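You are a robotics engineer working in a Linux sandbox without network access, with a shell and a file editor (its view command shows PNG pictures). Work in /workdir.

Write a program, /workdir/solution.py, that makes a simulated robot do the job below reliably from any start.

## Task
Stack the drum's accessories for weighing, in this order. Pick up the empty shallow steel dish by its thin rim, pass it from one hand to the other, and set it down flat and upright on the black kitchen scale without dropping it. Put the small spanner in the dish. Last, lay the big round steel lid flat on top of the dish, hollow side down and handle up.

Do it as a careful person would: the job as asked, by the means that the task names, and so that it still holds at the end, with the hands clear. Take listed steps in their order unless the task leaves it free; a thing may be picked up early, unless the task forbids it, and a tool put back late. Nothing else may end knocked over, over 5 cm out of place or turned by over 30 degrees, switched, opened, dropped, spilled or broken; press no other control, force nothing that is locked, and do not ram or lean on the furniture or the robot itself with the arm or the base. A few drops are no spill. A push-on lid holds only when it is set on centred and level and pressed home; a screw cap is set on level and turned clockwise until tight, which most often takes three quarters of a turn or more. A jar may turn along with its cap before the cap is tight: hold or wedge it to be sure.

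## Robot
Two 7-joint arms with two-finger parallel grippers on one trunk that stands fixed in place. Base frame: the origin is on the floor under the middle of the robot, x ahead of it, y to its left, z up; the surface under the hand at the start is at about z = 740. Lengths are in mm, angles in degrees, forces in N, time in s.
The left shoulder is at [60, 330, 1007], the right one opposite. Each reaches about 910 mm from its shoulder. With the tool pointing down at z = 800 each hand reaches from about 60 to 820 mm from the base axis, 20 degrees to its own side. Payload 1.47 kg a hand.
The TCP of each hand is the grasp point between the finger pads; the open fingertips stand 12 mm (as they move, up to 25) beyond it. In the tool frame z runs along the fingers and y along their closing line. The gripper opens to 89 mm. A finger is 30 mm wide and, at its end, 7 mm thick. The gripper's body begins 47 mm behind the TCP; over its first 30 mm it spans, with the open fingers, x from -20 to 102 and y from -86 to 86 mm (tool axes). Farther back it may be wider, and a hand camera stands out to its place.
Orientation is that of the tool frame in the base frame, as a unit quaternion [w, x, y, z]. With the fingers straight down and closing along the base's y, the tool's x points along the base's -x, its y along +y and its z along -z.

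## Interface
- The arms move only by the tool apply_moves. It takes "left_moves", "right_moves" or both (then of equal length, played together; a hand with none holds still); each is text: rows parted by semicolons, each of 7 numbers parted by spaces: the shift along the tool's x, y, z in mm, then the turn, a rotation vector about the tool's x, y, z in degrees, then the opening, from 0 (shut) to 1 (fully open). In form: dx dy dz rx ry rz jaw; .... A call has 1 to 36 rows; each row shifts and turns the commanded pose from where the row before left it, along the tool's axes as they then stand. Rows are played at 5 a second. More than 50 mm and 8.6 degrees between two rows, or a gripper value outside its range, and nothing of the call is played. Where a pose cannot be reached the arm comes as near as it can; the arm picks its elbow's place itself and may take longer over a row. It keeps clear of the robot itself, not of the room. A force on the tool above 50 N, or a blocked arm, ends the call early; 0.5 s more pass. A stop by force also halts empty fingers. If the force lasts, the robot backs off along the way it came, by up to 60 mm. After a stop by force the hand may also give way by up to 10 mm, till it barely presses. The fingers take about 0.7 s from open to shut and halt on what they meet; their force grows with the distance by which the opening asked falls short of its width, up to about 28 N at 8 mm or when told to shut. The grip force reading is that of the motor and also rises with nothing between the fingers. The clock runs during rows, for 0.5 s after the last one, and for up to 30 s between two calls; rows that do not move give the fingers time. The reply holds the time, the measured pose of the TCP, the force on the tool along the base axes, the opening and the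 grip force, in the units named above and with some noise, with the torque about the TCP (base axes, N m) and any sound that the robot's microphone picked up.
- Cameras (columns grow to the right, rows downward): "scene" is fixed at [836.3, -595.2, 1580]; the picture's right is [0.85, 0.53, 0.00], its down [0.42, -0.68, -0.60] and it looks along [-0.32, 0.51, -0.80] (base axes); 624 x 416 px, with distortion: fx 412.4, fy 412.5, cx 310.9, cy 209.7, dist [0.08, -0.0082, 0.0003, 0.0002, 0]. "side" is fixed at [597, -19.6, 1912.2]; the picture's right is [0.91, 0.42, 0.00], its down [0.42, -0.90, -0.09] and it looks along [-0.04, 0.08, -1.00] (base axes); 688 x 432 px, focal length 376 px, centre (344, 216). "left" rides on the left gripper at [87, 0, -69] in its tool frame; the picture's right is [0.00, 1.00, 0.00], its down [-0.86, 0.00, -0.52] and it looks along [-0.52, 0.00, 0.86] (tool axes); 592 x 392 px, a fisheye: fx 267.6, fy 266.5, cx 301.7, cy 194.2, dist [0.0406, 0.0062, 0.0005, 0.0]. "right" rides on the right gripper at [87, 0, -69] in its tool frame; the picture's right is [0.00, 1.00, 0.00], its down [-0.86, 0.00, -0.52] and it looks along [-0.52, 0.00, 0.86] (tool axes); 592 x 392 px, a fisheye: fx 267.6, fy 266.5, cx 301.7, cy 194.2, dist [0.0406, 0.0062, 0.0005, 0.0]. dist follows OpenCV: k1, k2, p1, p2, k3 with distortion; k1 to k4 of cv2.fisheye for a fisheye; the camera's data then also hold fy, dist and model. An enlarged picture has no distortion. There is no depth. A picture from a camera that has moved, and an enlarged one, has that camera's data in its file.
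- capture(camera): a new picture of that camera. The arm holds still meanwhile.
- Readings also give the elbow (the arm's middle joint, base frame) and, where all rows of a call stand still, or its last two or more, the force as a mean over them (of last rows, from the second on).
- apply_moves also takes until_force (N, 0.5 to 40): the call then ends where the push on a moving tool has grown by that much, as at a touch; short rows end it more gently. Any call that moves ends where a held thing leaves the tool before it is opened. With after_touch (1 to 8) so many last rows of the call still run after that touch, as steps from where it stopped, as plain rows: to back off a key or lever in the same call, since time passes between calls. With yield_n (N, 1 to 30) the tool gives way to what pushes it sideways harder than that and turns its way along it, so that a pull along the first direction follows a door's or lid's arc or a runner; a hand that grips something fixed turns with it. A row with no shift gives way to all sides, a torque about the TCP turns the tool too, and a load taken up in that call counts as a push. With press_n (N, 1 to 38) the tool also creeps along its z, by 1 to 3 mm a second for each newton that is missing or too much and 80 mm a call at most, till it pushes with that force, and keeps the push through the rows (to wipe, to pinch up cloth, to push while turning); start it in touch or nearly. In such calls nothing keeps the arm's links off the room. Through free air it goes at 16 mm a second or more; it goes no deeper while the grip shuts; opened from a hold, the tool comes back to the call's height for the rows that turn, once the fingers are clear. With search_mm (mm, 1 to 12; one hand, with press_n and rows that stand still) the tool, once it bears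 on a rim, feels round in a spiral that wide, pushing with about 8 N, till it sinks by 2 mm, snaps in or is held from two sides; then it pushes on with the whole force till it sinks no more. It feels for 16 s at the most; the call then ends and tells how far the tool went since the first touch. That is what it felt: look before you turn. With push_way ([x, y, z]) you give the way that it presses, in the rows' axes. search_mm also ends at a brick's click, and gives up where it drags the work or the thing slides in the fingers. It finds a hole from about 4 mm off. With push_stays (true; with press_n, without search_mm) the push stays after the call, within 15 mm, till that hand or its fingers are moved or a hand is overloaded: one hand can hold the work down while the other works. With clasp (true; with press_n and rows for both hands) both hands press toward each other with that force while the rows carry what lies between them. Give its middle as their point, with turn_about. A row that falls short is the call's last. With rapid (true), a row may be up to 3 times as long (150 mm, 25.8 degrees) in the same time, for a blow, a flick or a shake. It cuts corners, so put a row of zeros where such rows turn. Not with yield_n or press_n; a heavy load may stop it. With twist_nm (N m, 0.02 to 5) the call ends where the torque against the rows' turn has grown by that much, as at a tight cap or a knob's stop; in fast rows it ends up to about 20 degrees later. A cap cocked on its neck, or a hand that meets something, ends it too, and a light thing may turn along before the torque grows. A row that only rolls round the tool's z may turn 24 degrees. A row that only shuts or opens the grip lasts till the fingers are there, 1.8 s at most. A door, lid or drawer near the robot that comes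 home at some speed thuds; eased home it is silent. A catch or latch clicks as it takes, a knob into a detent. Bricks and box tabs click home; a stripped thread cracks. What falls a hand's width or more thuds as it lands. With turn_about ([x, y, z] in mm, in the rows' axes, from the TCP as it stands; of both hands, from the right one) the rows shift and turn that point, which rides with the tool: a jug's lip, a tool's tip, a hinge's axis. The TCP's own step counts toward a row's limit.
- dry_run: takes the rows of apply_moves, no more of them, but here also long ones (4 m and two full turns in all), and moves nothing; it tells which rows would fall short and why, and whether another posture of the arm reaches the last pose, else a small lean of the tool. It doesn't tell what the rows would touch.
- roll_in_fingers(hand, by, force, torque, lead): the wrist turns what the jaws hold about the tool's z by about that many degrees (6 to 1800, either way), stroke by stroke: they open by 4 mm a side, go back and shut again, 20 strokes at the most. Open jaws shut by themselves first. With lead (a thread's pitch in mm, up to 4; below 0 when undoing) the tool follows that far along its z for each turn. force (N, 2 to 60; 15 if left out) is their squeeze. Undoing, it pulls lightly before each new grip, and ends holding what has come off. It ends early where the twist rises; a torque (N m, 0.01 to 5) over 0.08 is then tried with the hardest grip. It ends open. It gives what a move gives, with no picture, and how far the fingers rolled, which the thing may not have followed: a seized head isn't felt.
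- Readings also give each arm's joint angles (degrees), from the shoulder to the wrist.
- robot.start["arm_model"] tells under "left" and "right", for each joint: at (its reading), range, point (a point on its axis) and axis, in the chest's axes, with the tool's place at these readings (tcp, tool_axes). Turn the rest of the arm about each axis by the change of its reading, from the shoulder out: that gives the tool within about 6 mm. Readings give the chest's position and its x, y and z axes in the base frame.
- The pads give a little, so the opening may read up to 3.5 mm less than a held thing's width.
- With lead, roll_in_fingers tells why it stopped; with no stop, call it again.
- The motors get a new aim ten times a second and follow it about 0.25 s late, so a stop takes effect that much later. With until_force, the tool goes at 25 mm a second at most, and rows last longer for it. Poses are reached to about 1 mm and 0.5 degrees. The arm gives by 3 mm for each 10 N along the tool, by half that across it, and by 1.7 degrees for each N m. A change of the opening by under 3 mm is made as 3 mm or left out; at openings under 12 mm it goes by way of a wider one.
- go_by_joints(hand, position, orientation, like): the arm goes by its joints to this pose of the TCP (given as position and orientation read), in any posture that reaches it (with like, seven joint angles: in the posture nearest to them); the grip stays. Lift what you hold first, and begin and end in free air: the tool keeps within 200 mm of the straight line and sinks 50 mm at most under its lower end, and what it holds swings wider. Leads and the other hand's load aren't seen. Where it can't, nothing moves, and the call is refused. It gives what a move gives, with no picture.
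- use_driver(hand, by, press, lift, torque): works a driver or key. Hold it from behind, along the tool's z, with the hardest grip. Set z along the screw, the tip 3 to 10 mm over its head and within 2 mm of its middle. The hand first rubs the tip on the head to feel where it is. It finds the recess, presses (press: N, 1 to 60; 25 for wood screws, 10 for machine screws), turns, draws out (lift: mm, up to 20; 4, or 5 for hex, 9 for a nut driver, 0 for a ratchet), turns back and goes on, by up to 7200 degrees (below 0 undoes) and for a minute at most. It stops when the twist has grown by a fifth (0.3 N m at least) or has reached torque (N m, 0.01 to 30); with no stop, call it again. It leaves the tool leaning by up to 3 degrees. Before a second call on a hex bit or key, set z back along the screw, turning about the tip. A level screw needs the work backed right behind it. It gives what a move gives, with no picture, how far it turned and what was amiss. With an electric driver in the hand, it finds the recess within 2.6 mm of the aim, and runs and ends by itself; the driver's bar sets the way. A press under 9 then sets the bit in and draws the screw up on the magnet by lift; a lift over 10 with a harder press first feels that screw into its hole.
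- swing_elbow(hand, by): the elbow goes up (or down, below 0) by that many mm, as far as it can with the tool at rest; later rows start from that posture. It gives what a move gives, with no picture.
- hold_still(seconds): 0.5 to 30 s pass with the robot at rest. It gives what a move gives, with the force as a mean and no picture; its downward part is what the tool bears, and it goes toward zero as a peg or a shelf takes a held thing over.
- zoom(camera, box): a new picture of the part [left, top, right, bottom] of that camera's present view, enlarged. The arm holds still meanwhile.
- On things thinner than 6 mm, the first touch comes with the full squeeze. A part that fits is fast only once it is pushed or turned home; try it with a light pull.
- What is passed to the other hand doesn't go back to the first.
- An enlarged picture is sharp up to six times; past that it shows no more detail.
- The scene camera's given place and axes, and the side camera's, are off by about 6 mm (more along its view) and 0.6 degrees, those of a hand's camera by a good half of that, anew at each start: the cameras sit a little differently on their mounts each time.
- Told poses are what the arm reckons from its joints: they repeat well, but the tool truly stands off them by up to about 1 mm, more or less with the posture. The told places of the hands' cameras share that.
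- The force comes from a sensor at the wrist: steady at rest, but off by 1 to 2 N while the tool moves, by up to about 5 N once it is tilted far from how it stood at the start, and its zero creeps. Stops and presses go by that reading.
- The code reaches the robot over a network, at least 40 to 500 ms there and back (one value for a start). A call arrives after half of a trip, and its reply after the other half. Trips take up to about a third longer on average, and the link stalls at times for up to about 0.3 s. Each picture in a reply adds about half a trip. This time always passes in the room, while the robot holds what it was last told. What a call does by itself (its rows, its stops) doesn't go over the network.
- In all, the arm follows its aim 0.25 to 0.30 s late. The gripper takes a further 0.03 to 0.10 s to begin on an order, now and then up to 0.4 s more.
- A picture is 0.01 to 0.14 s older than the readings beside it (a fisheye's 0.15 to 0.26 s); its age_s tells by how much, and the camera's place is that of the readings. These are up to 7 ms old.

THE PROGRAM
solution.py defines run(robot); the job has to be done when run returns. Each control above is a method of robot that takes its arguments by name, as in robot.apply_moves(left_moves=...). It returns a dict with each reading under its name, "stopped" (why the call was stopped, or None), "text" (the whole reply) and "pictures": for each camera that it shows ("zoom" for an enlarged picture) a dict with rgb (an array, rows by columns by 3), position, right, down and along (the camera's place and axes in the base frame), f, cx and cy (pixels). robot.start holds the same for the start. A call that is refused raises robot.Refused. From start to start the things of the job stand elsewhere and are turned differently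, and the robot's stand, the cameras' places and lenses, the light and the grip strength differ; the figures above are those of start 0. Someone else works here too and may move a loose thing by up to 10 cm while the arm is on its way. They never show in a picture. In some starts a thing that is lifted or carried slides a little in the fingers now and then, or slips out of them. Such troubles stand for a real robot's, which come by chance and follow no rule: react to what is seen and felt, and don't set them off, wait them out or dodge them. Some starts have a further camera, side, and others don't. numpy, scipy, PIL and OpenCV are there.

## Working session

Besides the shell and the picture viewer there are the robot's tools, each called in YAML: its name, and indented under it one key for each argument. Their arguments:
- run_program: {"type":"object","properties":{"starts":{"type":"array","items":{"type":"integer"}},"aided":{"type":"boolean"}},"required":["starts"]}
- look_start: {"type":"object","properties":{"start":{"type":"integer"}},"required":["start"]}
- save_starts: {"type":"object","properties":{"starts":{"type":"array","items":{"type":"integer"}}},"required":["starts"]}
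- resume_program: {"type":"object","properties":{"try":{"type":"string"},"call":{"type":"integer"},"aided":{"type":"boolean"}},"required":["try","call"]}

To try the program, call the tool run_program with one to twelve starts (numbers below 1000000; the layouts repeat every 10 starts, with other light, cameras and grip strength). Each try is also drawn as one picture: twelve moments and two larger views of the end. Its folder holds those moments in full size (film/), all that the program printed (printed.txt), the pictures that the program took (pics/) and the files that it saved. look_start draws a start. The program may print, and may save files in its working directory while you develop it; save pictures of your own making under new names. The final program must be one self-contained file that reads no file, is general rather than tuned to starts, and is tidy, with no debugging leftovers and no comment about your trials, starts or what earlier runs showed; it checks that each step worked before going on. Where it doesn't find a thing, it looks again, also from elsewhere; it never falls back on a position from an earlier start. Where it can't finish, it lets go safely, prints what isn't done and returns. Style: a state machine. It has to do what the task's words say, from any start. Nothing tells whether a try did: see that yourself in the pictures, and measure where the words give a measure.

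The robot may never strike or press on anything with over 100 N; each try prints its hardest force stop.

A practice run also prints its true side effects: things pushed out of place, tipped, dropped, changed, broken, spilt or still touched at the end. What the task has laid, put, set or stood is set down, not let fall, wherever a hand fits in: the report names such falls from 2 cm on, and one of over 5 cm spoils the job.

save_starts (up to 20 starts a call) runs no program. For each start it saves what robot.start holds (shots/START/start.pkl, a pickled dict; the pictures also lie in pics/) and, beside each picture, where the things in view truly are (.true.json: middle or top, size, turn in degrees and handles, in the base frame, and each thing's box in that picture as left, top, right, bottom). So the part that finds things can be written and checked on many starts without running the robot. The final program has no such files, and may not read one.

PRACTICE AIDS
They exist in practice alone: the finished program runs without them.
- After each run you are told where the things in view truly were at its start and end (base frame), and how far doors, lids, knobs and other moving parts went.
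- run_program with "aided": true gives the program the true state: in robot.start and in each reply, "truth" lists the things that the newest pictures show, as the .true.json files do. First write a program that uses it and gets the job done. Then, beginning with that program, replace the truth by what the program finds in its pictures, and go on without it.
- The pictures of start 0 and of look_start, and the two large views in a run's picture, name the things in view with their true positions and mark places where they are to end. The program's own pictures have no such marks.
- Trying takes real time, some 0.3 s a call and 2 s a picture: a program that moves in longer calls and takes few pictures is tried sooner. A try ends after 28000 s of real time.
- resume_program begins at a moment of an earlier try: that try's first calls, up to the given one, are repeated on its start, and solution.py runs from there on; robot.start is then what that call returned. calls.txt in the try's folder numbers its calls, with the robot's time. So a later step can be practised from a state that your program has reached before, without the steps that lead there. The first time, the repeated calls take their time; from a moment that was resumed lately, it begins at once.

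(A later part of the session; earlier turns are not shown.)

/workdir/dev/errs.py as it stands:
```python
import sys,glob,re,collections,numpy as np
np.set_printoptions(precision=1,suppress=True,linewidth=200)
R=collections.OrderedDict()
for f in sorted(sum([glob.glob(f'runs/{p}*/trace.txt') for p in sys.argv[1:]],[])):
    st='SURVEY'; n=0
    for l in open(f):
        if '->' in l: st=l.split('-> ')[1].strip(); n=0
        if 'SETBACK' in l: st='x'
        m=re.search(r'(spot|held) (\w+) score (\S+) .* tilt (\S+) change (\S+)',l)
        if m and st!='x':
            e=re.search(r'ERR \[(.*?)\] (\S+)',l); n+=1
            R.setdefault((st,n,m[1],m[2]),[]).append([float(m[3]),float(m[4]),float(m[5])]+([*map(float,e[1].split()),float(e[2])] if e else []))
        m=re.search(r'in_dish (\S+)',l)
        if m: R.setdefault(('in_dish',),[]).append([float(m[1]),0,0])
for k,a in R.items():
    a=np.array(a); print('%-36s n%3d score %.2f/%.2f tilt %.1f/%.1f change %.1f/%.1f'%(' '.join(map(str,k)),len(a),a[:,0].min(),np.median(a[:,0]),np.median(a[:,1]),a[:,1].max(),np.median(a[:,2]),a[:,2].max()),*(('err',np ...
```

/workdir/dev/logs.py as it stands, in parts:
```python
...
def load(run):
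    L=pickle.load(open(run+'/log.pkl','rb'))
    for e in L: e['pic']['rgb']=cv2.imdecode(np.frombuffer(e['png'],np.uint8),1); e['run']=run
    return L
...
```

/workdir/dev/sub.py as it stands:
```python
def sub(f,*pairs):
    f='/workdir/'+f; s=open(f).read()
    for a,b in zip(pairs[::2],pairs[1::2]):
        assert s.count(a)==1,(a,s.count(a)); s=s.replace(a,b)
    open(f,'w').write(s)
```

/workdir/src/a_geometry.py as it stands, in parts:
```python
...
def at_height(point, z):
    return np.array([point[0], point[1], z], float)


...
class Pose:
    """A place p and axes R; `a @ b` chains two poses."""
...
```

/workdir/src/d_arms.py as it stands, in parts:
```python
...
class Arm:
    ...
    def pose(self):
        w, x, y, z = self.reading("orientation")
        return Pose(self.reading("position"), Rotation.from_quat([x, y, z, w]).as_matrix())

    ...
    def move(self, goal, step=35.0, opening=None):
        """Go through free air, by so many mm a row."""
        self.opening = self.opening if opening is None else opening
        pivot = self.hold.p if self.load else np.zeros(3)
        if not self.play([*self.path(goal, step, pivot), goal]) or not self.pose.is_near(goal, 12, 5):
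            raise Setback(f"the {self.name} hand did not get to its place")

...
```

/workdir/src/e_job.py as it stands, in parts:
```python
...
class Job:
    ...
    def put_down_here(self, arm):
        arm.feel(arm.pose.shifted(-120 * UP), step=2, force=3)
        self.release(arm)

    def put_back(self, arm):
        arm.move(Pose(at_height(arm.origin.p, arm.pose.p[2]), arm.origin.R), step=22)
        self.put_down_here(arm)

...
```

```bash
cd /workdir && cat src/e_job.py
```

```text
# ---------------------------------------------------------------- the job

class State(Enum):
    SURVEY = "look over the table"
    PICK_DISH = "pick up the dish"
    PASS_DISH = "pass the dish to the other hand"
    SET_DISH = "set the dish on the scale"
    CHECK_DISH = "check the dish"
    PICK_SPANNER = "pick up the spanner"
    PUT_SPANNER = "put the spanner in the dish"
    CHECK_SPANNER = "check the spanner"
    PICK_LID = "pick up the lid"
    LAY_LID = "lay the lid on the dish"
    CHECK_LID = "check the lid"
    CLEAR_HANDS = "take the hands away"
    DONE = "done"


# Where to go on when a state is left with empty hands; any other state is simply tried again.
AFTER_LOSS = {State.PASS_DISH: State.PICK_DISH, State.SET_DISH: State.PICK_DISH,
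              State.PUT_SPANNER: State.CHECK_SPANNER, State.LAY_LID: State.PICK_LID}
MOST_VISITS = 10                        # to any one state
WORK_AREA = (580, 20), (260, 600)       # middle and half size
HAND_SPACING = 280.0                    # kept sideways between a looking hand and a working one


class Job:
    """Each state is the method of the same name, which returns the next state."""

    def __init__(self, robot):
        self.body = Body(robot)
        self.visits = Counter()
        self.seen = {}      # each thing's pose as last seen
        self.giver = None   # the arm that picked the dish up
        self.taker = None   # the arm that it has been passed to

    def run(self):
        state = State.SURVEY
        while state is not State.DONE:
            self.visits[state] += 1
            if self.visits[state] > MOST_VISITS:
                return self.give_up(state)
            try:
                state = getattr(self, state.name.lower())()
            except Setback as setback:
                print(f"Could not {state.value}: {setback}.")
                self.regroup(keep_hold=state in AFTER_LOSS and self.visits[state] % 2 == 1)
                if not self.holder:
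                    state = AFTER_LOSS.get(state, state)
        print("The dish is on the scale, with the spanner in it and the lid on top.")

    # ---- states

    def survey(self):
        pictures = self.body.readings.get("pictures", {})
        views = [self.body.view(arm.name, pictures.get(arm.name)) for arm in self.body.arms]
        for thing in (SCALE, DISH, LID, SPANNER):
            for pose in self.sightings(thing, views)[:1]:
                self.seen[thing] = pose
        for arm in self.body.arms:
            arm.park()
        self.find(SCALE)
        return State.PICK_DISH

    def pick_dish(self):
        arm = self.find(DISH, self.taker or self.giver)
        self.take(arm, DISH, around=self.by_turns(State.PICK_DISH, 135, 135, 95, 160))
        self.giver = self.giver or arm
        self.lift(arm, 35)
        return State.SET_DISH if self.taker else State.PASS_DISH

    def pass_dish(self):
        giver, taker = self.giver, self.giver.other
        meeting = self.dish_place() + 40 * UP
        if level_gap(self.seen[DISH].p, meeting) > 150:
            self.carry(giver, at_height(meeting + (-30, giver.side * 170, 0), self.seen[DISH].p[2]))
        self.carry(giver, meeting, way=0)
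        self.look_in_hand(giver)
        taker.move(DISH.grip(self.seen[DISH], taker, around=90).backed(100))
        self.take(taker, DISH, around=90)
        self.taker = taker
        return State.SET_DISH

    def set_dish(self):
        if self.giver.load:
            self.release(self.giver)
        self.find(SCALE)
        self.set_down(self.taker, self.dish_place(), clearance=30)
        return State.CHECK_DISH

    def check_dish(self):
        self.find(DISH)
        if not self.dish_stands_well():
            return State.PICK_DISH
        return State.CHECK_SPANNER if self.visits[State.PUT_SPANNER] else State.PICK_SPANNER

    def pick_spanner(self):
        arm = self.find(SPANNER)
        self.take(arm, SPANNER, along=self.by_turns(State.PICK_SPANNER, 0, 0, 20, -20))
        self.lift(arm, 32)
        return State.PUT_SPANNER

    def put_spanner(self):
        arm, dish = self.holder, self.seen[DISH]
        outward = arm.way_to(dish.p)
        posture = dict(way=outward - arm.side * 90, tipped=turn(heading(outward - 90), 12))
        self.bring_beside(arm, dish.p + 20 * UP, DISH.radius + SPANNER.radius + 15)
        self.carry(arm, dish.p + 20 * UP, **posture)
        dish = self.look_at(arm, DISH)
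        self.set_down(arm, dish.p + (SPANNER.height - DISH.depth) * UP, clearance=40, **posture)
        return State.CHECK_SPANNER

    def check_spanner(self):
        arm = self.find(DISH)
        if not self.dish_stands_well():
            return State.PICK_DISH
        for shift in ((0, 0, -30), (-60, arm.side * 60, -30), (-60, -arm.side * 50, -30)):
            arm.hover(self.seen[DISH].p + shift)
            if SPANNER.score_in_dish(arm.look(), self.seen[DISH]) > 0.71:
                return State.PICK_LID
        return State.PICK_SPANNER

    def pick_lid(self):
        arm = self.find(LID)
        self.take(arm, LID)
        self.lift(arm, 32)
        return State.LAY_LID

    def lay_lid(self):
        arm = self.holder
        clearance = LID.height + 12
        self.bring_beside(arm, self.seen[DISH].p + clearance * UP, DISH.radius + LID.radius + 30)
        self.find(DISH).park()
        if not self.dish_stands_well():
            self.put_back(arm)
            return State.PICK_DISH
        place = self.seen[DISH].p + LID.over_dish * UP
        self.set_down(arm, place, clearance, way=arm.way_to(place))
        return State.CHECK_LID

    def check_lid(self):
        self.find(LID)
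        lid, dish = self.seen[LID], self.seen[DISH]
        if lid.tilt > 5 or level_gap(lid.p, dish.p) > 12 or abs(lid.p[2] - dish.p[2] - LID.over_dish) > 7:
            return State.PICK_LID
        return State.CLEAR_HANDS

    def clear_hands(self):
        for arm in self.body.arms:
            arm.park()
        return State.DONE

    def by_turns(self, state, *choices):
        """One of the choices for each visit to the state, so that a failed way is not tried for ever."""
        return choices[(self.visits[state] - 1) % len(choices)]

    # ---- finding

    def dish_place(self):
        """Where the middle of the dish's rim belongs."""
        return at_height(self.seen[SCALE].apply(SCALE.pan), TABLE + SCALE.height + DISH.height)

    def dish_stands_well(self):
        dish, place = self.seen[DISH], self.dish_place()
        return dish.tilt < 5.5 and level_gap(dish.p, place) < 18 and abs(dish.p[2] - place[2]) < 7

    def is_plausible(self, thing, pose):
        """Reflections in the lid can look like the smaller things."""
        return thing is LID or LID not in self.seen or level_gap(pose.p, self.seen[LID].p) > LID.radius

    def sightings(self, thing, views):
        """Where these pictures seem to show the thing on the table, the likeliest first."""
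        found = [(thing.score(view, pose), pose)
                 for view in views for pose in thing.sightings(view, TABLE, *WORK_AREA)]
        poses = []
        for _, pose in sorted(found, key=lambda pair: -pair[0]):
            if self.is_plausible(thing, pose) and all(level_gap(pose.p, other.p) > 60 for other in poses):
                poses.append(pose)
        return poses

    def likely_poses(self, thing):
        """Where it was last seen, then where the fixed cameras see it, then all over the table."""
        if thing in self.seen:
            yield self.seen[thing]
        cameras = [camera for camera in ("scene", "side") if camera in self.body.robot.start["pictures"]]
        yield from self.sightings(thing, [self.body.view(camera) for camera in cameras])[:3]
        for y in (-130, -390, 130, 390):
            for x in (470, 670):
                yield Pose((x, y, TABLE + thing.height))

    def find(self, thing, arm=None):
        """See the thing from above, with the given arm or the nearer free one; returns the arm."""
        arms = [arm] if arm else [arm for arm in self.body.arms if not arm.load]
        for guess in self.likely_poses(thing):
            arm = min(arms, key=lambda arm: level_gap(arm.shoulder, guess.p))
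            if not arm.other.load:
                arm.other.park()
            crowding = max(0, HAND_SPACING - arm.side * (guess.p[1] - arm.other.pose.p[1]))
            arm.hover(guess.p + (0, arm.side * crowding, 0))
            pose = thing.spot(arm.look(), guess)
            if pose and self.is_plausible(thing, pose):
                self.seen[thing] = pose
                return arm
        raise Setback(f"the {thing.name} is nowhere to be seen")

    def look_at(self, arm, thing):
        pose = thing.spot(arm.look(), self.seen[thing])
        if pose is None:
            raise Setback(f"the {thing.name} is not to be seen where it was")
        self.seen[thing] = pose
        return pose

    def look_in_hand(self, arm):
        """Measure how the load sits in the fingers; one that can't be made out is put down."""
        thing = arm.load
        pose = thing.spot_in_hand(arm.look(), arm.pose, arm.hold)
        if pose is None:
            self.put_down_here(arm)
            raise Setback(f"the {thing.name} did not sit well in the hand")
        arm.hold = arm.pose.inverse() @ pose
        self.seen[thing] = pose

    # ---- handling

    @property
    def holder(self):
        return next((arm for arm in self.body.arms if arm.load), None)

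    def take(self, arm, thing, **options):
        """Put the fingers round the thing, looking before and after, and shut them."""
        grip = thing.grip(self.seen[thing], arm, **options)
        for _ in range(4):
            arm.move(grip.backed(50), opening=thing.opening)
            before, grip = grip, thing.grip(self.look_at(arm, thing), arm, **options)
            if grip.is_near(before, 7, 5):
                break
        arm.move(grip.backed(42))
        if arm.feel(grip, step=5, force=4):
            raise Setback("the fingers met something")
        if thing is SPANNER and not arm.feel(grip.backed(-18), step=0.8, force=2):
            raise Setback("nothing was felt under the spanner")
        now = thing.grip(self.look_at(arm, thing), arm, **options)
        if level_gap(now.p, grip.p) > 9 or abs(wrap(now.yaw - grip.yaw, 180)) > 6:
            raise Setback(f"the {thing.name} has moved")
        arm.set_fingers(thing.widths[1])
        arm.set_fingers(0)
        if not arm.fits(thing):
            raise Setback(f"the fingers did not shut on the {thing.name}")
        arm.load, arm.hold, arm.origin = thing, arm.pose.inverse() @ self.seen[thing], arm.pose

    def lift(self, arm, height):
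        arm.move(arm.pose.shifted(height * UP), step=8)
        self.look_in_hand(arm)

    def carry(self, arm, place, way=None, tipped=np.eye(3)):
        """Bring the load to a place, level or tipped from level, with the hand's camera toward `way`."""
        yaw = (arm.pose @ arm.hold).yaw + (0 if way is None else way - arm.pose.yaw)
        thing = arm.load
        try:
            arm.move(Pose(place, tipped @ turn(UP, yaw)) @ arm.hold.inverse(), step=22)
        finally:
            self.seen[thing] = arm.pose @ arm.hold

    def bring_beside(self, arm, point, distance):
        """Carry the load low to this distance from the point, and raise it there to the point's height."""
        load = self.seen[arm.load].p
        away = load - point if level_gap(load, point) > 50 else arm.rest.p - point
        beside = point + distance * heading(bearing(away))
        self.carry(arm, at_height(beside, load[2]))
        self.carry(arm, beside)

    def set_down(self, arm, place, clearance, **posture):
        """Centre the load above its place, lower it till it is felt to rest there, and let go."""
        thing, above = arm.load, place + clearance * UP
        self.carry(arm, above, **posture)
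        self.look_in_hand(arm)
        self.carry(arm, above, **posture)
        top = arm.pose
        touched = (arm.feel(top.shifted((8 - clearance) * UP), step=4, force=4)
                   or arm.feel(top.shifted((-10 - clearance) * UP), step=1.2, force=2.5))
        if not touched or abs(top.p[2] - arm.pose.p[2] - clearance) > 8:
            arm.move(top, step=8)
            raise Setback(f"the {thing.name} did not come to rest at the right height")
        self.release(arm)

    def release(self, arm):
        thing, arm.load = arm.load, None
        self.seen[thing] = arm.pose @ arm.hold
        arm.set_fingers(thing.widths[1] + 2)
        arm.set_fingers(0.85 * thing.opening)
        arm.withdraw()

    def put_down_here(self, arm):
        arm.feel(arm.pose.shifted(-120 * UP), step=2, force=3)
        self.release(arm)

    def put_back(self, arm):
        arm.move(Pose(at_height(arm.origin.p, arm.pose.p[2]), arm.origin.R), step=22)
        self.put_down_here(arm)

    # ---- after a setback

    def regroup(self, keep_hold):
        """Draw the empty hands out of the way, and put a load back unless it is to be kept."""
        for arm in sorted(self.body.arms, key=lambda arm: arm.load is not None):
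            try:
                if arm.load and not keep_hold:
                    self.put_back(arm)
                if not arm.load:
                    arm.set_fingers(max(arm.opening, 28))
                    arm.park()
            except Setback as setback:
                print(f"While drawing back, {setback}.")

    def give_up(self, state):
        self.regroup(keep_hold=False)
        states = list(State)
        print("Not done: " + "; ".join(step.value for step in states[states.index(state):-2]) + ".")


def run(robot):
    Job(robot).run()
```

```bash
cd /workdir && cat dev/wrap.py dev/build.sh && python3 dev/errs.py 010 | tail -60; cat runs/010_start104/printed.txt; ls runs | tail -30
```

```text
# ======== development wrapper ========
import pickle, time
_NAMES={'dish':'steel parts dish','lid':'drum lid','spanner':'spanner','scale':'kitchen scale'}
class _Spy:
    def __init__(s,robot):
        s.r=robot; s.start=robot.start; s.Refused=robot.Refused; s.log=[]; s.T={}; s.clock=0; s.keep('start',{},robot.start)
    def keep(s,name,kw,r):
        for t in r.get('truth',[]): s.T[t['name']]=t
        s.clock=r.get('clock',s.clock)
        e=dict(r); e['pictures']={c:dict({k:v for k,v in p.items() if k!='rgb'},png=cv2.imencode('.png',p['rgb'])[1].tobytes()) for c,p in r.get('pictures',{}).items()}
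        s.log.append((name,kw,e))
    def __getattr__(s,name):
        def call(**kw):
            try: r=getattr(s.r,name)(**kw)
            except s.Refused as e: s.log.append((name,kw,str(e))); _say('REFUSED',name,e); raise
            s.keep(name,kw,r)
            if name!='capture':
                extra=[l for l in r['text'].split('\n') if not l.startswith(('left_','right_','chest','clock','left joints allow','right joints allow'))]
                if extra and 'changed by as much' not in str(extra): _say('   !',name,str(extra)[:200])
            return r
        return call
_LINES=[]
def _say(*a): _LINES.append('[%d %.0fs] '%(len(_spy.log)-1,_spy.clock)+' '.join(str(x) for x in a))
def _true(th):
    t=_spy.T.get(_NAMES[th.name])
    if not t: return None
    c=np.array(t['centre'])
    return {'dish':Pose(c+21*UP),'lid':Pose(c-9.3*UP,turn(UP,t['yaw'])),'spanner':Pose(c+UP,turn(UP,t['yaw'])),'scale':Pose(c+9*UP,turn(UP,t['yaw']))@Pose((0,-86,0))}[th.name],t
def _trace(obj,name,fmt):
    f=getattr(obj,name)
    def g(*a,**k):
        try: r=f(*a,**k)
        except Setback as e:
            if not getattr(e,'told',0): e.told=1; _say('SETBACK',e)
            raise
        m=fmt(r,*a,**k)
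        if m: _say(m)
        return r
    setattr(obj,name,g)
def _seen(th,kind):
    def fmt(r,view,*a):
        exp=a[0] if kind=='spot' else a[0]@a[1]
        tr=_true(th)
        if r is None: return f'   {kind} {th.name} NONE'+(f' true {tr[0].p} tilt {tr[1]["tilt"]}' if tr else '')
        sc=(th.head if a[1].R[0,0]>0 else th.ring).support(view,r,slack=1.0) if th is SPANNER and kind=='held' else th.score(view,r)
        m=f'   {kind} {th.name} score {sc:.2f} at {r.p} yaw {r.yaw:.0f} tilt {r.tilt:.1f} change {np.linalg.norm(r.p-exp.p):.1f}'
        if kind=='held': m+=f' hold {a[0].inverse().apply(r.p)}'
        if tr: m+=f' ERR {r.p-tr[0].p} {wrap(r.yaw-tr[0].yaw,180) if th is not DISH else 0:.1f} truetilt {tr[1]["tilt"]}'
        return m
    return fmt
def _arm(kind):
    def fmt(r,arm,goal=None,*a,**k):
        d=arm.pose.step_to(goal) if isinstance(goal,Pose) else np.zeros(6)
        return f'   {kind} {arm.name} {r if r is not None else ""} {arm.pose.p} off {np.linalg.norm(d[:3]):.1f}/{np.linalg.norm(d[3:]):.1f} w {arm.width} F {arm.reading("force")} q {np.round(arm.reading("joint angles")).astype(int)}'
    return fmt
def _install():
    np.set_printoptions(precision=1,suppress=True,linewidth=200)
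    for th in (SCALE,DISH,SPANNER,LID): _trace(th,'spot',_seen(th,'spot')); _trace(th,'spot_in_hand',_seen(th,'held'))
    _trace(SPANNER,'score_in_dish',lambda r,*a:f'   in_dish {r:.2f}')
    for n in('move','feel','park','set_fingers'): _trace(Arm,n,_arm(n))
    _trace(Job,'sightings',lambda r,job,th,views:f'   sightings {th.name} {[p.p[:2].round().tolist() for p in r]}')
    for st in State:
        if st is not State.DONE: _trace(Job,st.name.lower(),lambda r,job:f'-> {r.name}')
def run(robot):
    global _spy
    _spy=_Spy(robot); _install()
    try: Job(_spy).run()
    finally:
        pickle.dump(_spy.log,open('calls.pkl','wb')); open('trace.txt','w').write('\n'.join(_LINES)+'\n')
#!/bin/bash
cd /workdir; cat src/*.py > solution.py; [ "$1" = dev ] && cat dev/wrap.py >> solution.py; python3 -c "import ast;ast.parse(open('solution.py').read())"; wc -l solution.py
SURVEY 1 spot scale                  n 12 score 0.94/0.96 tilt 0.0/0.0 change 3.4/7.3
PICK_DISH 1 spot dish                n 12 score 0.87/0.89 tilt 2.3/2.9 change 6.6/16.1
PICK_DISH 2 spot dish                n 12 score 0.95/0.96 tilt 0.4/0.7 change 2.1/2.6
PICK_DISH 3 spot dish                n 12 score 0.84/0.94 tilt 0.4/0.7 change 0.9/1.6
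PICK_DISH 4 held dish                n 12 score 0.86/0.89 tilt 0.6/1.8 change 1.1/4.4
PASS_DISH 1 held dish                n 12 score 0.77/0.84 tilt 0.3/1.7 change 1.5/6.3
PASS_DISH 2 spot dish                n 12 score 0.83/0.85 tilt 0.9/1.8 change 2.9/5.1
PASS_DISH 3 spot dish                n 12 score 0.71/0.79 tilt 0.9/1.6 change 0.7/1.3
SET_DISH 1 spot scale                n 12 score 0.84/0.89 tilt 0.0/0.0 change 2.1/4.6
SET_DISH 2 held dish                 n 12 score 0.86/0.88 tilt 0.3/1.5 change 1.4/4.0
CHECK_DISH 1 spot dish               n 12 score 0.86/0.90 tilt 1.8/2.4 change 3.2/4.8
PICK_SPANNER 1 spot spanner          n 12 score 0.91/0.92 tilt 0.1/0.4 change 3.2/6.1
PICK_SPANNER 2 spot spanner          n 12 score 0.75/0.94 tilt 0.1/0.3 change 2.4/50.0
PICK_SPANNER 3 spot spanner          n 12 score 0.79/0.91 tilt 0.2/0.5 change 1.6/70.2
PICK_SPANNER 4 held spanner          n 10 score 0.77/0.89 tilt 0.3/0.5 change 0.8/1.3
PUT_SPANNER 1 spot dish              n 12 score 0.89/0.91 tilt 0.4/0.9 change 2.7/4.2
PUT_SPANNER 2 held spanner           n 12 score 0.76/0.84 tilt 12.1/12.2 change 0.5/1.8
CHECK_SPANNER 1 spot dish            n 12 score 0.87/0.89 tilt 1.9/2.2 change 2.8/4.5
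in_dish                              n 12 score 0.80/0.86 tilt 0.0/0.0 change 0.0/0.0
PICK_LID 1 spot lid                  n 12 score 0.88/0.97 tilt 1.4/2.3 change 5.0/10.0
PICK_LID 2 spot lid                  n 12 score 0.88/0.95 tilt 0.5/0.7 change 2.5/4.1
PICK_LID 3 spot lid                  n 12 score 0.80/0.94 tilt 0.3/0.8 change 0.9/1.5
PICK_LID 4 held lid                  n 12 score 0.77/0.89 tilt 0.5/0.8 change 0.8/2.1
LAY_LID 1 spot dish                  n 12 score 0.89/0.91 tilt 1.2/1.8 change 1.4/3.7
LAY_LID 2 held lid                   n 12 score 0.91/0.93 tilt 0.3/1.5 change 0.5/2.4
CHECK_LID 1 spot lid                 n 12 score 0.98/0.98 tilt 1.4/2.2 change 2.5/5.3
PICK_SPANNER 4 spot spanner          n  1 score 0.93/0.93 tilt 0.2/0.2 change 0.5/0.5
PICK_SPANNER 5 spot spanner          n  1 score 0.91/0.91 tilt 0.4/0.4 change 1.0/1.0
PICK_SPANNER 6 held spanner          n  1 score 0.95/0.95 tilt 0.4/0.4 change 0.4/0.4
Could not pick up the spanner: the spanner has moved.
The dish is on the scale, with the spanner in it and the lid on top.
006_start5
006_start6
006_start7
006_start8
006_start9
008_start0
008_start3
008_start7
009_start10
009_start11
009_start12
009_start13
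009_start14
009_start15
009_start16
009_start17
009_start18
009_start19
010_start100
010_start101
010_start102
010_start103
010_start104
010_start105
010_start106
010_start107
010_start108
010_start109
010_start110
010_start111
```

```bash
cd /workdir && cat runs/010_start104/trace.txt | cut -c1-200 | head -150; ls runs/010_start104
```

```text
[0 0s]    sightings scale [[555.0, 9.0]]
[0 0s]    sightings dish [[582.0, -184.0]]
[0 0s]    sightings lid [[558.0, 389.0]]
[0 0s]    sightings spanner [[438.0, -15.0], [385.0, 38.0], [599.0, 583.0]]
[1 16s]    park left  [450.  369.8 999.8] off 0.0/0.0 w 88.8 F [0.1, -0.2, 0.1] q [  0 -16  -5 128  -1  68  -5]
[2 19s]    park right  [ 450.  -370.2 1000. ] off 0.0/0.0 w 88.8 F [0.5, 0.4, 0.1] q [ -2 -16  -4 128  -1  68  -5]
[2 19s]    park right  [ 450.  -370.2 1000. ] off 0.0/0.0 w 88.8 F [0.5, 0.4, 0.1] q [ -2 -16  -4 128  -1  68  -5]
[3 23s]    move left  [505.9  41.9 942.9] off 1.2/0.3 w 88.8 F [0.1, -0.1, -0.1] q [ 18   2  15 125  -2  35   1]
[4 23s]    spot scale score 0.96 at [553.6   9.6 758. ] yaw -90 tilt 0.0 change 2.2
[4 23s] -> PICK_DISH
[5 25s]    park left  [ 450.1  370.8 1000.2] off 0.0/0.0 w 88.8 F [0.0, 0.0, 0.1] q [ -1 -16  -5 128  -1  68  -5]
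[6 27s]    move right  [ 524.7 -201.3  976.9] off 1.0/0.3 w 88.8 F [0.5, 0.2, -0.1] q [  8 -10   7 132   2  40  -2]
[7 27s]    spot dish score 0.88 at [ 590.9 -195.8  784.3] yaw 0 tilt 2.7 change 16.1
[8 31s]    move right  [ 526.4 -257.8  830. ] off 1.0/0.5 w 36.0 F [0.8, 0.3, 0.0] q [  3   6   6 141  32  17  24]
[9 31s]    spot dish score 0.96 at [ 592.2 -197.   782.7] yaw -0 tilt 0.3 change 2.4
[10 33s]    move right  [ 532.1 -257.5  821.1] off 0.6/0.5 w 36.0 F [0.8, 0.5, -0.3] q [  1   9   6 138  36  20  19]
[11 36s]    feel right False [ 542.2 -247.2  781.2] off 0.4/0.4 w 36.0 F [0.8, 0.1, -0.1] q [  2  17   8 136  40  14  17]
[12 36s]    spot dish score 0.94 at [ 592.2 -196.4  781.7] yaw -0 tilt 0.3 change 1.1
[13 37s]    set_fingers right  [ 542.1 -247.3  781.2] off 0.0/0.0 w 9.9 F [0.7, 0.2, 0.0] q [  2  17   8 136  40  14  17]
[14 39s]    set_fingers right  [ 542.1 -247.3  781.1] off 0.0/0.0 w 6.1 F [0.6, 0.2, -0.1] q [  2  17   8 136  40  14  17]
[15 41s]    move right  [ 541.5 -247.8  815.2] off 1.2/0.3 w 6.1 F [0.8, 0.1, -3.2] q [  3  11   5 136  34  20  23]
[16 41s]    held dish score 0.89 at [ 591.7 -196.8  815.7] yaw -0 tilt 0.3 change 0.3 hold [ -1.  -67.5  23.8]
[16 41s] -> PASS_DISH
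[17 45s]    move right  [ 577.2 -211.7  816.2] off 1.1/0.2 w 6.1 F [0.6, 0.0, -3.1] q [  8  17   4 129  29  20  31]
[18 48s]    move right  [658.4 -61.7 839.1] off 0.7/0.3 w 6.1 F [0.6, 0.2, -3.0] q [10 40 12 86 15 49  9]
[19 48s]    held dish score 0.77 at [657.9   9.5 839.5] yaw 40 tilt 0.2 change 0.7 hold [ -0.7 -67.   24.2]
[20 54s]    move left  [658.5 114.9 931. ] off 1.5/0.1 w 88.8 F [-0.3, 0.1, -0.1] q [ 9 30  6 84 19 61  5]
[21 55s]    move left  [657.   98.  884.4] off 1.2/0.1 w 36.0 F [0.0, 0.2, 0.0] q [10 34  7 87 19 55  5]
[22 55s]    spot dish score 0.86 at [657.7  11.4 839.5] yaw 40 tilt 0.6 change 1.9
[23 57s]    move left  [657.8  97.3 878.5] off 1.2/0.6 w 36.0 F [-0.3, 0.0, 0.0] q [10 34  7 88 19 54  5]
[24 60s]    feel left False [657.7  82.5 837.1] off 0.9/0.2 w 36.0 F [-0.2, 0.0, 0.1] q [11 38  7 88 20 49  4]
[25 60s]    spot dish score 0.78 at [657.2  10.9 838.9] yaw 40 tilt 0.8 change 0.9
[26 62s]    set_fingers left  [657.8  82.6 837.2] off 0.0/0.0 w 9.9 F [-0.2, 0.0, 0.1] q [11 38  7 88 20 49  4]
[27 64s]    set_fingers left  [657.7  82.3 837.1] off 0.0/0.0 w 6.1 F [-0.4, -0.7, 0.0] q [11 38  7 88 20 49  4]
[27 64s] -> SET_DISH
[28 65s]    set_fingers right  [658.7 -61.7 839.4] off 0.0/0.0 w 12.0 F [0.8, 0.2, 0.1] q [10 40 12 86 15 49  9]
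[29 66s]    set_fingers right  [658.7 -61.7 839.3] off 0.0/0.0 w 30.7 F [0.8, 0.3, 0.3] q [10 40 12 86 15 49  9]
[30 68s]    move right  [658.7 -81.1 891.3] off 0.8/0.0 w 30.7 F [0.7, 0.3, 0.2] q [ 8 35 11 85 15 55  9]
[31 70s]    move right  [658.2 -81.  920.4] off 0.6/0.0 w 30.7 F [0.4, 0.4, 0.3] q [ 8 33 11 83 15 59 10]
[32 73s]    move right  [ 496.  -213.5  943. ] off 0.8/0.3 w 88.3 F [0.4, 0.0, -0.1] q [  6 -13   8 141   4  34  -3]
[33 73s]    spot scale score 0.92 at [553.6   8.5 758. ] yaw -90 tilt 0.0 change 1.2
[34 75s]    move left  [657.4  80.2 830.8] off 1.8/0.3 w 6.1 F [0.0, 0.0, 0.1] q [12 39  7 88 19 49  5]
[35 75s]    held dish score 0.86 at [656.5   9.2 831.1] yaw 40 tilt 0.4 change 0.9 hold [-0.8 66.9 23.9]
[36 79s]    move left  [659.2  80.9 829.2] off 1.3/0.2 w 6.1 F [0.1, 0.0, 0.2] q [12 40  7 87 19 50  5]
[37 81s]    feel left False [658.9  80.  806.4] off 1.2/0.2 w 6.1 F [0.0, 0.1, 0.0] q [12 42  7 87 20 47  4]
[38 84s]    feel left True [659.   80.5 797.8] off 8.6/0.4 w 6.1 F [0.3, 0.5, 0.2] q [12 42  7 88 20 46  4]
[39 86s]    set_fingers left  [659.   80.2 796.7] off 0.0/0.0 w 12.0 F [0.1, 0.2, 0.3] q [12 42  8 88 20 46  4]
[40 88s]    set_fingers left  [659.   80.2 796.7] off 0.0/0.0 w 30.7 F [0.0, 0.1, 0.1] q [12 43  8 88 20 46  3]
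[41 90s]    move left  [658.9  98.8 848.8] off 0.6/0.0 w 30.7 F [0.0, 0.2, 0.0] q [10 37  7 88 19 52  3]
[42 92s]    move left  [659.2  99.4 920. ] off 0.7/0.0 w 30.7 F [0.1, 0.2, -0.2] q [10 32  7 84 18 60  6]
[42 92s] -> CHECK_DISH
[43 93s]    park right  [ 449.8 -370.9 1000. ] off 0.0/0.0 w 88.3 F [0.4, 0.2, -0.4] q [ -4 -16  -2 128   0  68  -6]
[44 96s]    move left  [604.7  38.3 984.5] off 0.9/0.2 w 88.3 F [0.3, 0.0, 0.1] q [ 22  15   7 101  -2  46   2]
[45 96s]    spot dish score 0.90 at [658.1   9.2 801.4] yaw 40 tilt 1.9 change 3.1
[45 96s] -> PICK_SPANNER
[46 98s]    park left  [ 449.9  371.  1000.3] off 0.0/0.0 w 88.3 F [0.2, 0.3, 0.3] q [ -2 -16  -4 128  -1  68  -5]
[47 101s]    move right  [392.9 -54.  929.1] off 2.3/0.6 w 88.3 F [0.7, -0.2, 0.2] q [ 20 -16  20 145  10  32  -7]
[48 101s]    spot spanner score 0.91 at [440.4 -16.8 746.8] yaw 171 tilt 0.1 change 3.1
[49 104s]    move right  [441.5 -17.3 823.2] off 1.3/0.2 w 23.7 F [0.4, 0.5, 0.1] q [ 16  18  24 122 -11  42  56]
[50 104s]    spot spanner score 0.92 at [440.7 -16.9 744.4] yaw 171 tilt 0.1 change 2.3
[51 106s]    move right  [440.1 -17.1 812.8] off 0.7/0.3 w 23.7 F [0.6, 0.4, 0.6] q [ 17  19  24 123 -12  41  57]
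[52 109s]    feel right False [440.4 -16.8 770.1] off 0.5/0.3 w 23.7 F [0.1, 0.3, 0.0] q [ 18  24  21 123 -15  35  59]
[53 112s]    feel right True [440.6 -16.8 765.5] off 13.0/0.3 w 23.7 F [0.1, 0.1, 0.4] q [ 19  25  21 123 -16  34  59]
[54 112s]    spot spanner score 0.86 at [461.7  50.  743.4] yaw 179 tilt 0.1 change 70.2
[54 112s] SETBACK the spanner has moved
[55 116s]    set_fingers left  [ 449.9  370.  1000.1] off 0.0/0.0 w 88.3 F [0.1, 0.1, 0.0] q [ -2 -16  -4 128  -1  68  -5]
[55 116s]    park left  [ 449.9  370.  1000.1] off 0.0/0.0 w 88.3 F [0.1, 0.1, 0.0] q [ -2 -16  -4 128  -1  68  -5]
[56 118s]    set_fingers right  [440.6 -16.7 765.5] off 0.0/0.0 w 27.5 F [0.2, 0.1, 0.1] q [ 19  25  21 123 -16  34  59]
[57 120s]    move right  [441.4 -17.  820.1] off 1.1/0.1 w 27.5 F [0.5, -0.3, 0.0] q [ 17  18  23 122 -11  42  56]
[58 122s]    move right  [441.1 -17.  920.8] off 0.9/0.4 w 27.5 F [0.4, 0.5, -0.4] q [ 15   8  25 116  -4  57  51]
[59 124s]    park right  [ 449.7 -370.3 1000.3] off 0.0/0.0 w 27.5 F [1.6, 0.3, 0.5] q [ -2 -16  -3 128  -1  68  -5]
[59 124s]    park right  [ 449.7 -370.3 1000.3] off 0.0/0.0 w 27.5 F [1.6, 0.3, 0.5] q [ -2 -16  -3 128  -1  68  -5]
[60 127s]    move left  [412.6  84.7 928.6] off 0.4/0.3 w 88.3 F [0.3, 0.2, -0.2] q [ 19 -16  16 146   8  32  -6]
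[61 127s]    spot spanner score 0.92 at [461.3  50.9 745.3] yaw 178 tilt 0.2 change 2.1
[62 130s]    move left  [461.2  50.7 821.2] off 0.2/0.4 w 24.3 F [0.1, 0.1, -0.1] q [ 16  17  19 123  -8  42  39]
[63 130s]    spot spanner score 0.93 at [460.4  50.7 743.1] yaw 179 tilt 0.1 change 2.4
[64 131s]    move left  [460.3  50.3 811. ] off 0.5/0.2 w 24.3 F [0.1, 0.1, 0.1] q [ 16  18  19 124  -9  40  40]
[65 134s]    feel left False [460.3  50.8 768.8] off 0.3/0.2 w 24.3 F [0.2, 0.2, 0.2] q [ 18  23  17 124 -12  34  42]
[66 137s]    feel left True [460.1  50.6 764.8] off 13.7/0.2 w 24.3 F [0.2, -0.1, 0.7] q [ 18  24  17 124 -12  34  42]
[67 137s]    spot spanner score 0.93 at [459.4  50.9 741. ] yaw 178 tilt 0.2 change 2.3
[68 138s]    set_fingers left  [460.   50.6 764.9] off 0.0/0.0 w 14.4 F [-0.2, 0.0, 0.2] q [ 18  24  17 124 -12  34  42]
[69 140s]    set_fingers left  [460.   50.7 764.8] off 0.0/0.0 w 8.8 F [0.0, 0.3, 0.0] q [ 18  24  17 125 -12  33  42]
[70 142s]    move left  [460.5  51.1 797. ] off 0.7/0.2 w 8.8 F [0.1, 0.0, -0.5] q [ 16  19  18 124  -9  37  40]
[71 142s]    held spanner score 0.93 at [459.8  50.7 773.2] yaw 178 tilt 0.1 change 0.6 hold [-0.8  0.2 23.8]
[71 142s] -> PUT_SPANNER
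[72 144s]    move left  [513.6  39.2 796.6] off 0.9/0.1 w 8.8 F [-0.2, 0.3, -0.4] q [ 17  27  17 112 -11  42  39]
[73 146s]    move left  [513.3  39.2 845.2] off 0.8/0.1 w 8.8 F [0.2, 0.1, -0.6] q [ 16  22  18 111  -8  48  37]
[74 152s]    move left  [653.3  10.5 844.3] off 0.7/0.5 w 8.8 F [0.2, 0.1, -0.3] q [  4  44  33  84 -30  49 -73]
[75 152s]    spot dish score 0.91 at [659.    9.  799.4] yaw 40 tilt 0.1 change 2.2
[76 154s]    move left  [654.4  10.5 837.1] off 0.8/0.1 w 8.8 F [0.2, 0.0, -0.5] q [  4  45  33  85 -30  47 -73]
[77 154s]    held spanner score 0.80 at [658.8   7.4 813.7] yaw 61 tilt 12.0 change 1.5 hold [ 0.5 -0.6 24. ]
[78 156s]    move left  [654.9  12.1 839.1] off 1.3/0.2 w 8.8 F [0.2, 0.0, -0.5] q [  3  45  33  85 -30  48 -73]
[79 159s]    feel left False [654.8  11.9 806.6] off 0.5/0.1 w 8.8 F [0.3, 0.2, -0.3] q [  4  47  32  85 -32  44 -72]
[80 162s]    feel left True [655.2  11.5 798.2] off 9.1/0.2 w 8.8 F [0.3, 0.2, 0.1] q [  4  48  31  85 -32  43 -72]
[81 163s]    set_fingers left  [655.2  11.5 798.9] off 0.0/0.0 w 16.0 F [0.6, -0.1, 1.6] q [  4  48  31  86 -32  43 -72]
[82 165s]    set_fingers left  [655.   11.7 799. ] off 0.0/0.0 w 20.0 F [0.7, -0.3, 2.4] q [  4  48  31  86 -32  43 -72]
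[83 167s]    move left  [645.   17.7 852. ] off 0.8/0.2 w 20.0 F [0.0, 0.2, -0.4] q [  2  41  34  88 -29  47 -74]
[84 168s]    move left  [645.3  17.3 920.3] off 0.6/0.1 w 20.0 F [0.3, 0.2, -0.4] q [  1  37  37  84 -25  55 -76]
[84 168s] -> CHECK_SPANNER
[84 168s]    park right  [ 449.9 -370.1 1000.2] off 0.0/0.0 w 27.5 F [0.5, 0.6, 0.1] q [ -2 -16  -3 128  -1  68  -5]
[85 172s]    move left  [606.3  37.6 985.2] off 0.6/0.3 w 88.8 F [0.5, 0.0, -0.5] q [  7  17  24 100 -10  47   6]
[86 172s]    spot dish score 0.88 at [658.4   9.2 801.7] yaw 40 tilt 2.1 change 2.4
[87 174s]    move left  [605.2  37.5 956.6] off 0.5/0.2 w 88.8 F [0.3, 0.1, 0.0] q [  7  18  24 103 -11  43   7]
[88 174s]    in_dish 0.85
[88 174s] -> PICK_LID
[88 174s]    park right  [ 449.9 -370.2 1000.2] off 0.0/0.0 w 27.5 F [0.4, 0.5, 0.4] q [ -2 -16  -3 128  -1  68  -5]
[89 180s]    move left  [498. 382. 952.] off 0.6/0.3 w 88.8 F [0.2, 0.1, -0.5] q [-12 -16   5 142   3  35  -2]
[90 180s]    spot lid score 0.99 at [561.9 392.  764.4] yaw 139 tilt 1.1 change 5.0
[91 183s]    move left  [548.9 401.9 855.9] off 0.5/0.5 w 45.1 F [0.3, 0.1, -0.2] q [ -8   8  -4 130  25  34 -73]
[92 183s]    spot lid score 0.99 at [561.1 394.3 763.1] yaw 140 tilt 0.6 change 2.7
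[93 185s]    move left  [548.  405.  846.9] off 0.6/0.3 w 45.1 F [0.2, 0.0, -0.1] q [ -9   9  -3 131  29  32 -76]
[94 188s]    feel left False [558.7 396.1 807.7] off 0.5/0.5 w 45.1 F [0.3, 0.0, 0.0] q [ -9  15  -1 130  35  26 -81]
[95 188s]    spot lid score 0.99 at [561.4 393.9 762.2] yaw 139 tilt 0.1 change 1.0
[96 190s]    set_fingers left  [558.7 396.2 807.8] off 0.0/0.0 w 14.1 F [0.2, 0.0, -0.2] q [ -9  15  -1 130  35  26 -81]
[97 191s]    set_fingers left  [558.6 396.1 807.8] off 0.0/0.0 w 9.9 F [0.2, 0.0, -0.1] q [ -9  15  -1 130  35  26 -81]
[98 193s]    move left  [558.9 396.  839.5] off 0.4/0.0 w 9.9 F [0.3, -0.1, -3.4] q [ -9  11  -2 130  31  30 -77]
[99 193s]    held lid score 0.92 at [560.9 393.9 793.8] yaw 139 tilt 0.8 change 0.8 hold [-12.2   0.4  44.1]
[99 193s] -> LAY_LID
[100 198s]    move left  [598.5 245.  838.9] off 1.1/0.3 w 9.9 F [0.2, 0.3, -3.5] q [  6  16   2 124  22  26 -51]
[101 200s]    move left  [597.4 244.7 883.1] off 0.8/0.3 w 9.9 F [0.1, 0.1, -3.6] q [  6  11   0 123  18  32 -47]
[102 203s]    move right  [603.7 -61.9 987.6] off 0.8/0.1 w 88.8 F [0.8, 0.3, 0.0] q [ 14  13  13 104  -4  46   3]
[103 203s]    spot dish score 0.90 at [658.9   7.5 802.3] yaw 40 tilt 1.2 change 1.9
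[104 205s]    park right  [ 450.2 -369.9 1000.7] off 0.0/0.0 w 88.8 F [0.4, 0.3, 0.4] q [ -3 -16  -3 128  -1  68  -5]
[105 208s]    move left  [657.1   9.3 884.8] off 0.5/0.2 w 9.9 F [0.3, 0.4, -3.3] q [30 33 -2 92  2 37 -1]
[106 208s]    held lid score 0.93 at [660.2   7.7 838.9] yaw 151 tilt 0.7 change 1.3 hold [-11.2   0.   44.7]
[107 211s]    move left  [656.1   9.1 885.9] off 1.1/0.1 w 9.9 F [0.5, 0.2, -3.5] q [30 32 -2 93  2 36 -1]
[108 214s]    feel left False [654.8   9.1 858.3] off 1.4/0.1 w 9.9 F [0.1, 0.1, -3.4] q [30 34 -2 95  2 32 -1]
[109 218s]    feel left True [656.3   8.5 846.6] off 5.7/0.0 w 9.9 F [0.0, 0.2, -2.3] q [30 35 -2 95  2 31 -1]
[110 219s]    set_fingers left  [656.3   8.5 846.5] off 0.0/0.0 w 16.0 F [0.1, 0.1, -0.2] q [30 35 -2 95  2 31 -1]
[111 220s]    set_fingers left  [656.3   8.5 846.5] off 0.0/0.0 w 38.1 F [0.0, 0.0, -0.1] q [30 35 -2 95  2 31 -1]
[112 222s]    move left  [640.3  17.2 899.1] off 0.7/0.0 w 38.1 F [0.4, 0.1, -0.5] q [30 28 -2 98  1 36 -1]
[113 224s]    move left  [639.7  17.1 920. ] off 0.6/0.0 w 38.1 F [0.3, -0.1, -0.4] q [30 26 -2 96  1 38 -1]
[113 224s] -> CHECK_LID
[113 224s]    park right  [ 450.1 -370.4  999.7] off 0.0/0.0 w 88.8 F [0.4, 0.1, 0.0] q [ -3 -16  -3 128  -1  68  -5]
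[114 226s]    move left  [606.9  34.9 986. ] off 0.4/0.3 w 88.8 F [0.2, 0.0, -0.4] q [ 30  16  -2 100   0  46   0]
[115 226s]    spot lid score 0.98 at [659.3   8.1 803.4] yaw 150 tilt 1.4 change 3.1
[115 226s] -> CLEAR_HANDS
[116 228s]    park left  [450.3 370.4 999.8] off 0.0/0.0 w 88.8 F [0.3, 0.4, 0.3] q [ -2 -16  -4 128  -1  68  -5]
[116 228s]    park right  [ 450.3 -369.7  999.7] off 0.0/0.0 w 88.8 F [-0.1, 0.2, 0.0] q [ -3 -16  -3 128  -1  68  -5]
[116 228s] -> DONE
calls.pkl
calls.txt
film
film.png
pics
printed.txt
solution.py
trace.txt
```

View /workdir/runs/010_start104/film.png

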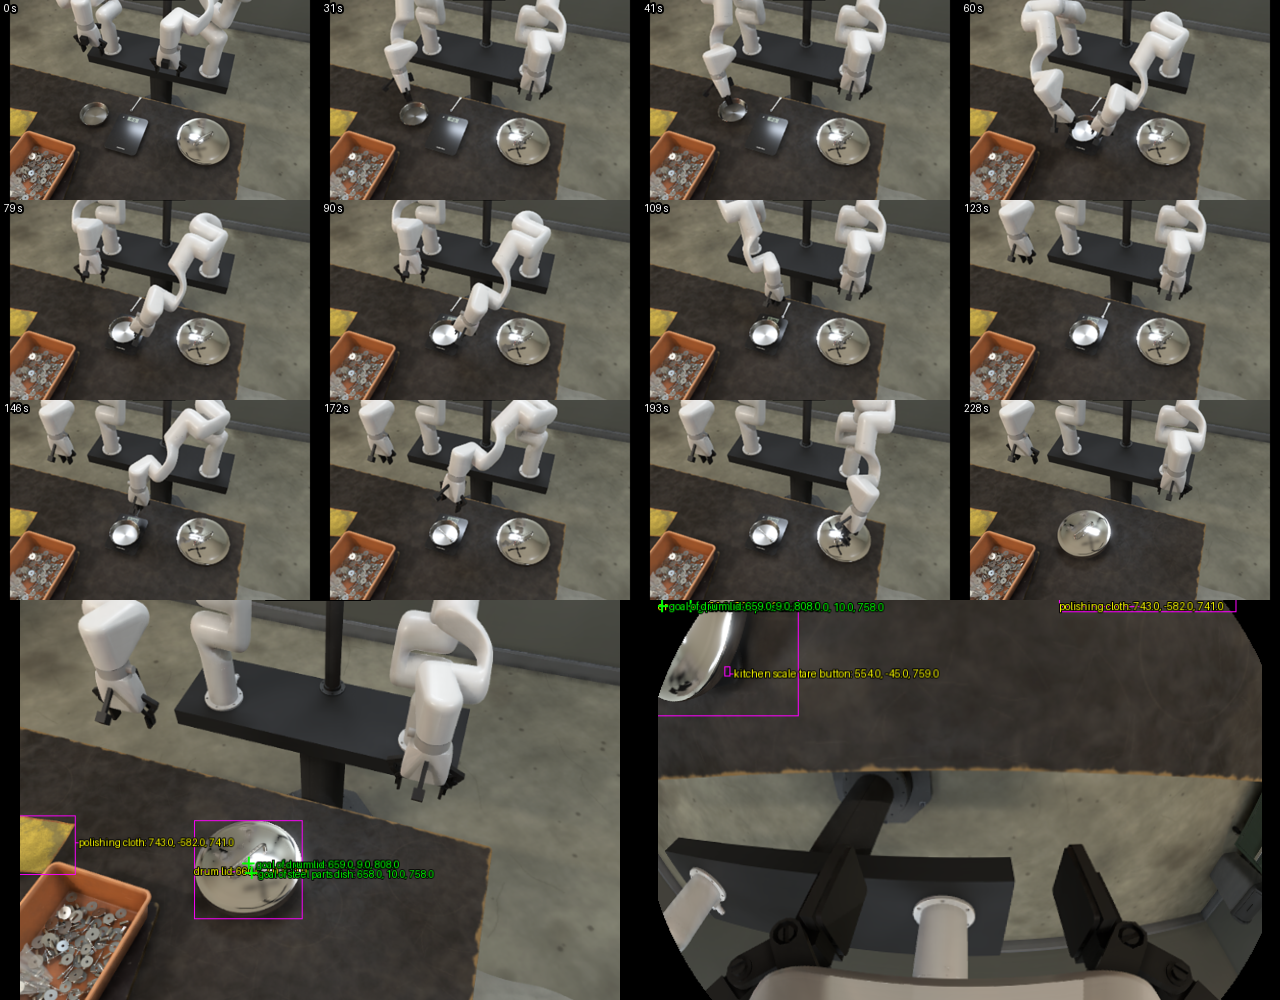

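```bash
cd /workdir && for d in runs/008_* runs/009_* runs/010_*; do python3 - "$d" <<'E'
import re,sys
d=sys.argv[1]
out=[]
for l in open(d+'/trace.txt'):
    m=re.search(r'\[(\d+) \d+s\]\s+(spot|held) (\w+) .*change ([\d.]+)',l)
    if m and ((m[2]=='spot' and float(m[4])>18) or (m[2]=='held' and float(m[4])>2.5)): out.append(f'{m[1]}:{m[2]} {m[3]} {m[4]}')
print(d,out)
E
done
python3 - <<'E'
import json,glob,numpy as np
for s in range(10):
    T={}
    for f in glob.glob(f'/workdir/shots/{s}/**/*.true.json',recursive=True):
        j=json.load(open(f))
        for t in (j if isinstance(j,list) else j.get('things',[])): T[t['name']]=t
    print(s,{k:np.round(v.get('centre',v.get('top',[0,0]))[:2]).tolist() for k,v in T.items()})
E
```

```text
runs/008_start0 ['9:spot dish 60.5']
runs/008_start3 ['62:held spanner 2.9']
runs/008_start7 ['8:spot dish 65.5']
runs/009_start10 ['16:held dish 4.1', '19:held dish 2.9']
runs/009_start11 ['62:held spanner 11.4', '72:held spanner 10.0']
runs/009_start12 ['8:spot dish 52.0', '15:held dish 2.7', '34:held dish 2.7']
runs/009_start13 []
runs/009_start14 ['19:held dish 5.0']
runs/009_start15 ['19:held dish 3.8']
runs/009_start16 ['8:spot dish 52.3']
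runs/009_start17 []
runs/009_start18 []
runs/009_start19 ['9:spot dish 59.3', '18:spot dish 29.2']
runs/010_start100 []
runs/010_start101 ['18:held dish 4.3']
runs/010_start102 ['34:held dish 4.0']
runs/010_start103 []
runs/010_start104 ['54:spot spanner 70.2']
runs/010_start105 ['19:held dish 3.3']
runs/010_start106 ['15:held dish 4.4', '18:held dish 5.5']
runs/010_start107 []
runs/010_start108 ['48:spot spanner 50.0']
runs/010_start109 []
runs/010_start110 []
runs/010_start111 ['18:held dish 6.3']
0 {'steel parts dish': [619.0, -304.0], 'kitchen scale pan': [708.0, 10.0], 'spanner': [542.0, 94.0], 'drum lid': [569.0, 398.0], 'kitchen scale tare button': [604.0, -45.0], 'kitchen scale': [690.0, 10.0]}
1 {'steel parts dish': [608.0, -322.0], 'kitchen scale pan': [708.0, -40.0], 'spanner': [442.0, -168.0], 'drum lid': [600.0, 330.0], 'kitchen scale tare button': [604.0, -95.0], 'kitchen scale': [690.0, -40.0]}
2 {'steel parts dish': [573.0, -311.0], 'kitchen scale pan': [708.0, -40.0], 'spanner': [470.0, 90.0], 'drum lid': [585.0, 400.0], 'kitchen scale tare button': [604.0, -95.0], 'kitchen scale': [690.0, -40.0]}
3 {'steel parts dish': [441.0, -353.0], 'kitchen scale pan': [608.0, -40.0], 'spanner': [378.0, -16.0], 'drum lid': [456.0, 392.0], 'kitchen scale tare button': [504.0, -95.0], 'kitchen scale': [590.0, -40.0]}
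4 {'steel parts dish': [592.0, -196.0], 'kitchen scale pan': [658.0, 10.0], 'spanner': [440.0, -17.0], 'drum lid': [562.0, 394.0], 'kitchen scale tare button': [554.0, -45.0], 'kitchen scale': [640.0, 10.0]}
5 {'steel parts dish': [594.0, -357.0], 'kitchen scale pan': [658.0, 10.0], 'spanner': [403.0, -248.0], 'drum lid': [602.0, 342.0], 'kitchen scale tare button': [554.0, -45.0], 'kitchen scale': [640.0, 10.0]}
6 {'steel parts dish': [522.0, -368.0], 'kitchen scale pan': [658.0, -40.0], 'spanner': [407.0, 46.0], 'drum lid': [527.0, 400.0], 'kitchen scale tare button': [554.0, -95.0], 'kitchen scale': [640.0, -40.0]}
7 {'steel parts dish': [484.0, -379.0], 'kitchen scale pan': [658.0, -40.0], 'spanner': [563.0, -218.0], 'drum lid': [516.0, 407.0], 'kitchen scale tare button': [554.0, -95.0], 'kitchen scale': [640.0, -40.0], 'polishing cloth': [743.0, -632.0]}
8 {'steel parts dish': [600.0, -391.0], 'kitchen scale pan': [658.0, -40.0], 'spanner': [508.0, -229.0], 'drum lid': [501.0, 393.0], 'kitchen scale tare button': [554.0, -95.0], 'kitchen scale': [640.0, -40.0]}
9 {'steel parts dish': [574.0, -223.0], 'kitchen scale pan': [608.0, 10.0], 'spanner': [429.0, 94.0], 'drum lid': [544.0, 452.0], 'kitchen scale tare button': [504.0, -45.0], 'kitchen scale': [590.0, 10.0]}
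```

```bash
cd /workdir && cat dev/sub.py && python3 - <<'E'
exec(open('dev/sub.py').read())
sub('src/e_job.py',
'''    def put_back(self, arm):
        arm.move(Pose(at_height(arm.origin.p, arm.pose.p[2]), arm.origin.R), step=22)
        self.put_down_here(arm)
''',
'''    def put_back(self, arm):
        """Set the load down where it was taken, or as near to there as the hand gets."""
        try:
            arm.move(Pose(at_height(arm.origin.p, arm.pose.p[2]), arm.origin.R), step=22)
        finally:
            if arm.load:
                self.put_down_here(arm)
''')
E
dev/build.sh dev
```

```text
def sub(f,*pairs):
    f='/workdir/'+f; s=open(f).read()
    for a,b in zip(pairs[::2],pairs[1::2]):
        assert s.count(a)==1,(a,s.count(a)); s=s.replace(a,b)
    open(f,'w').write(s)
1103 solution.py
```

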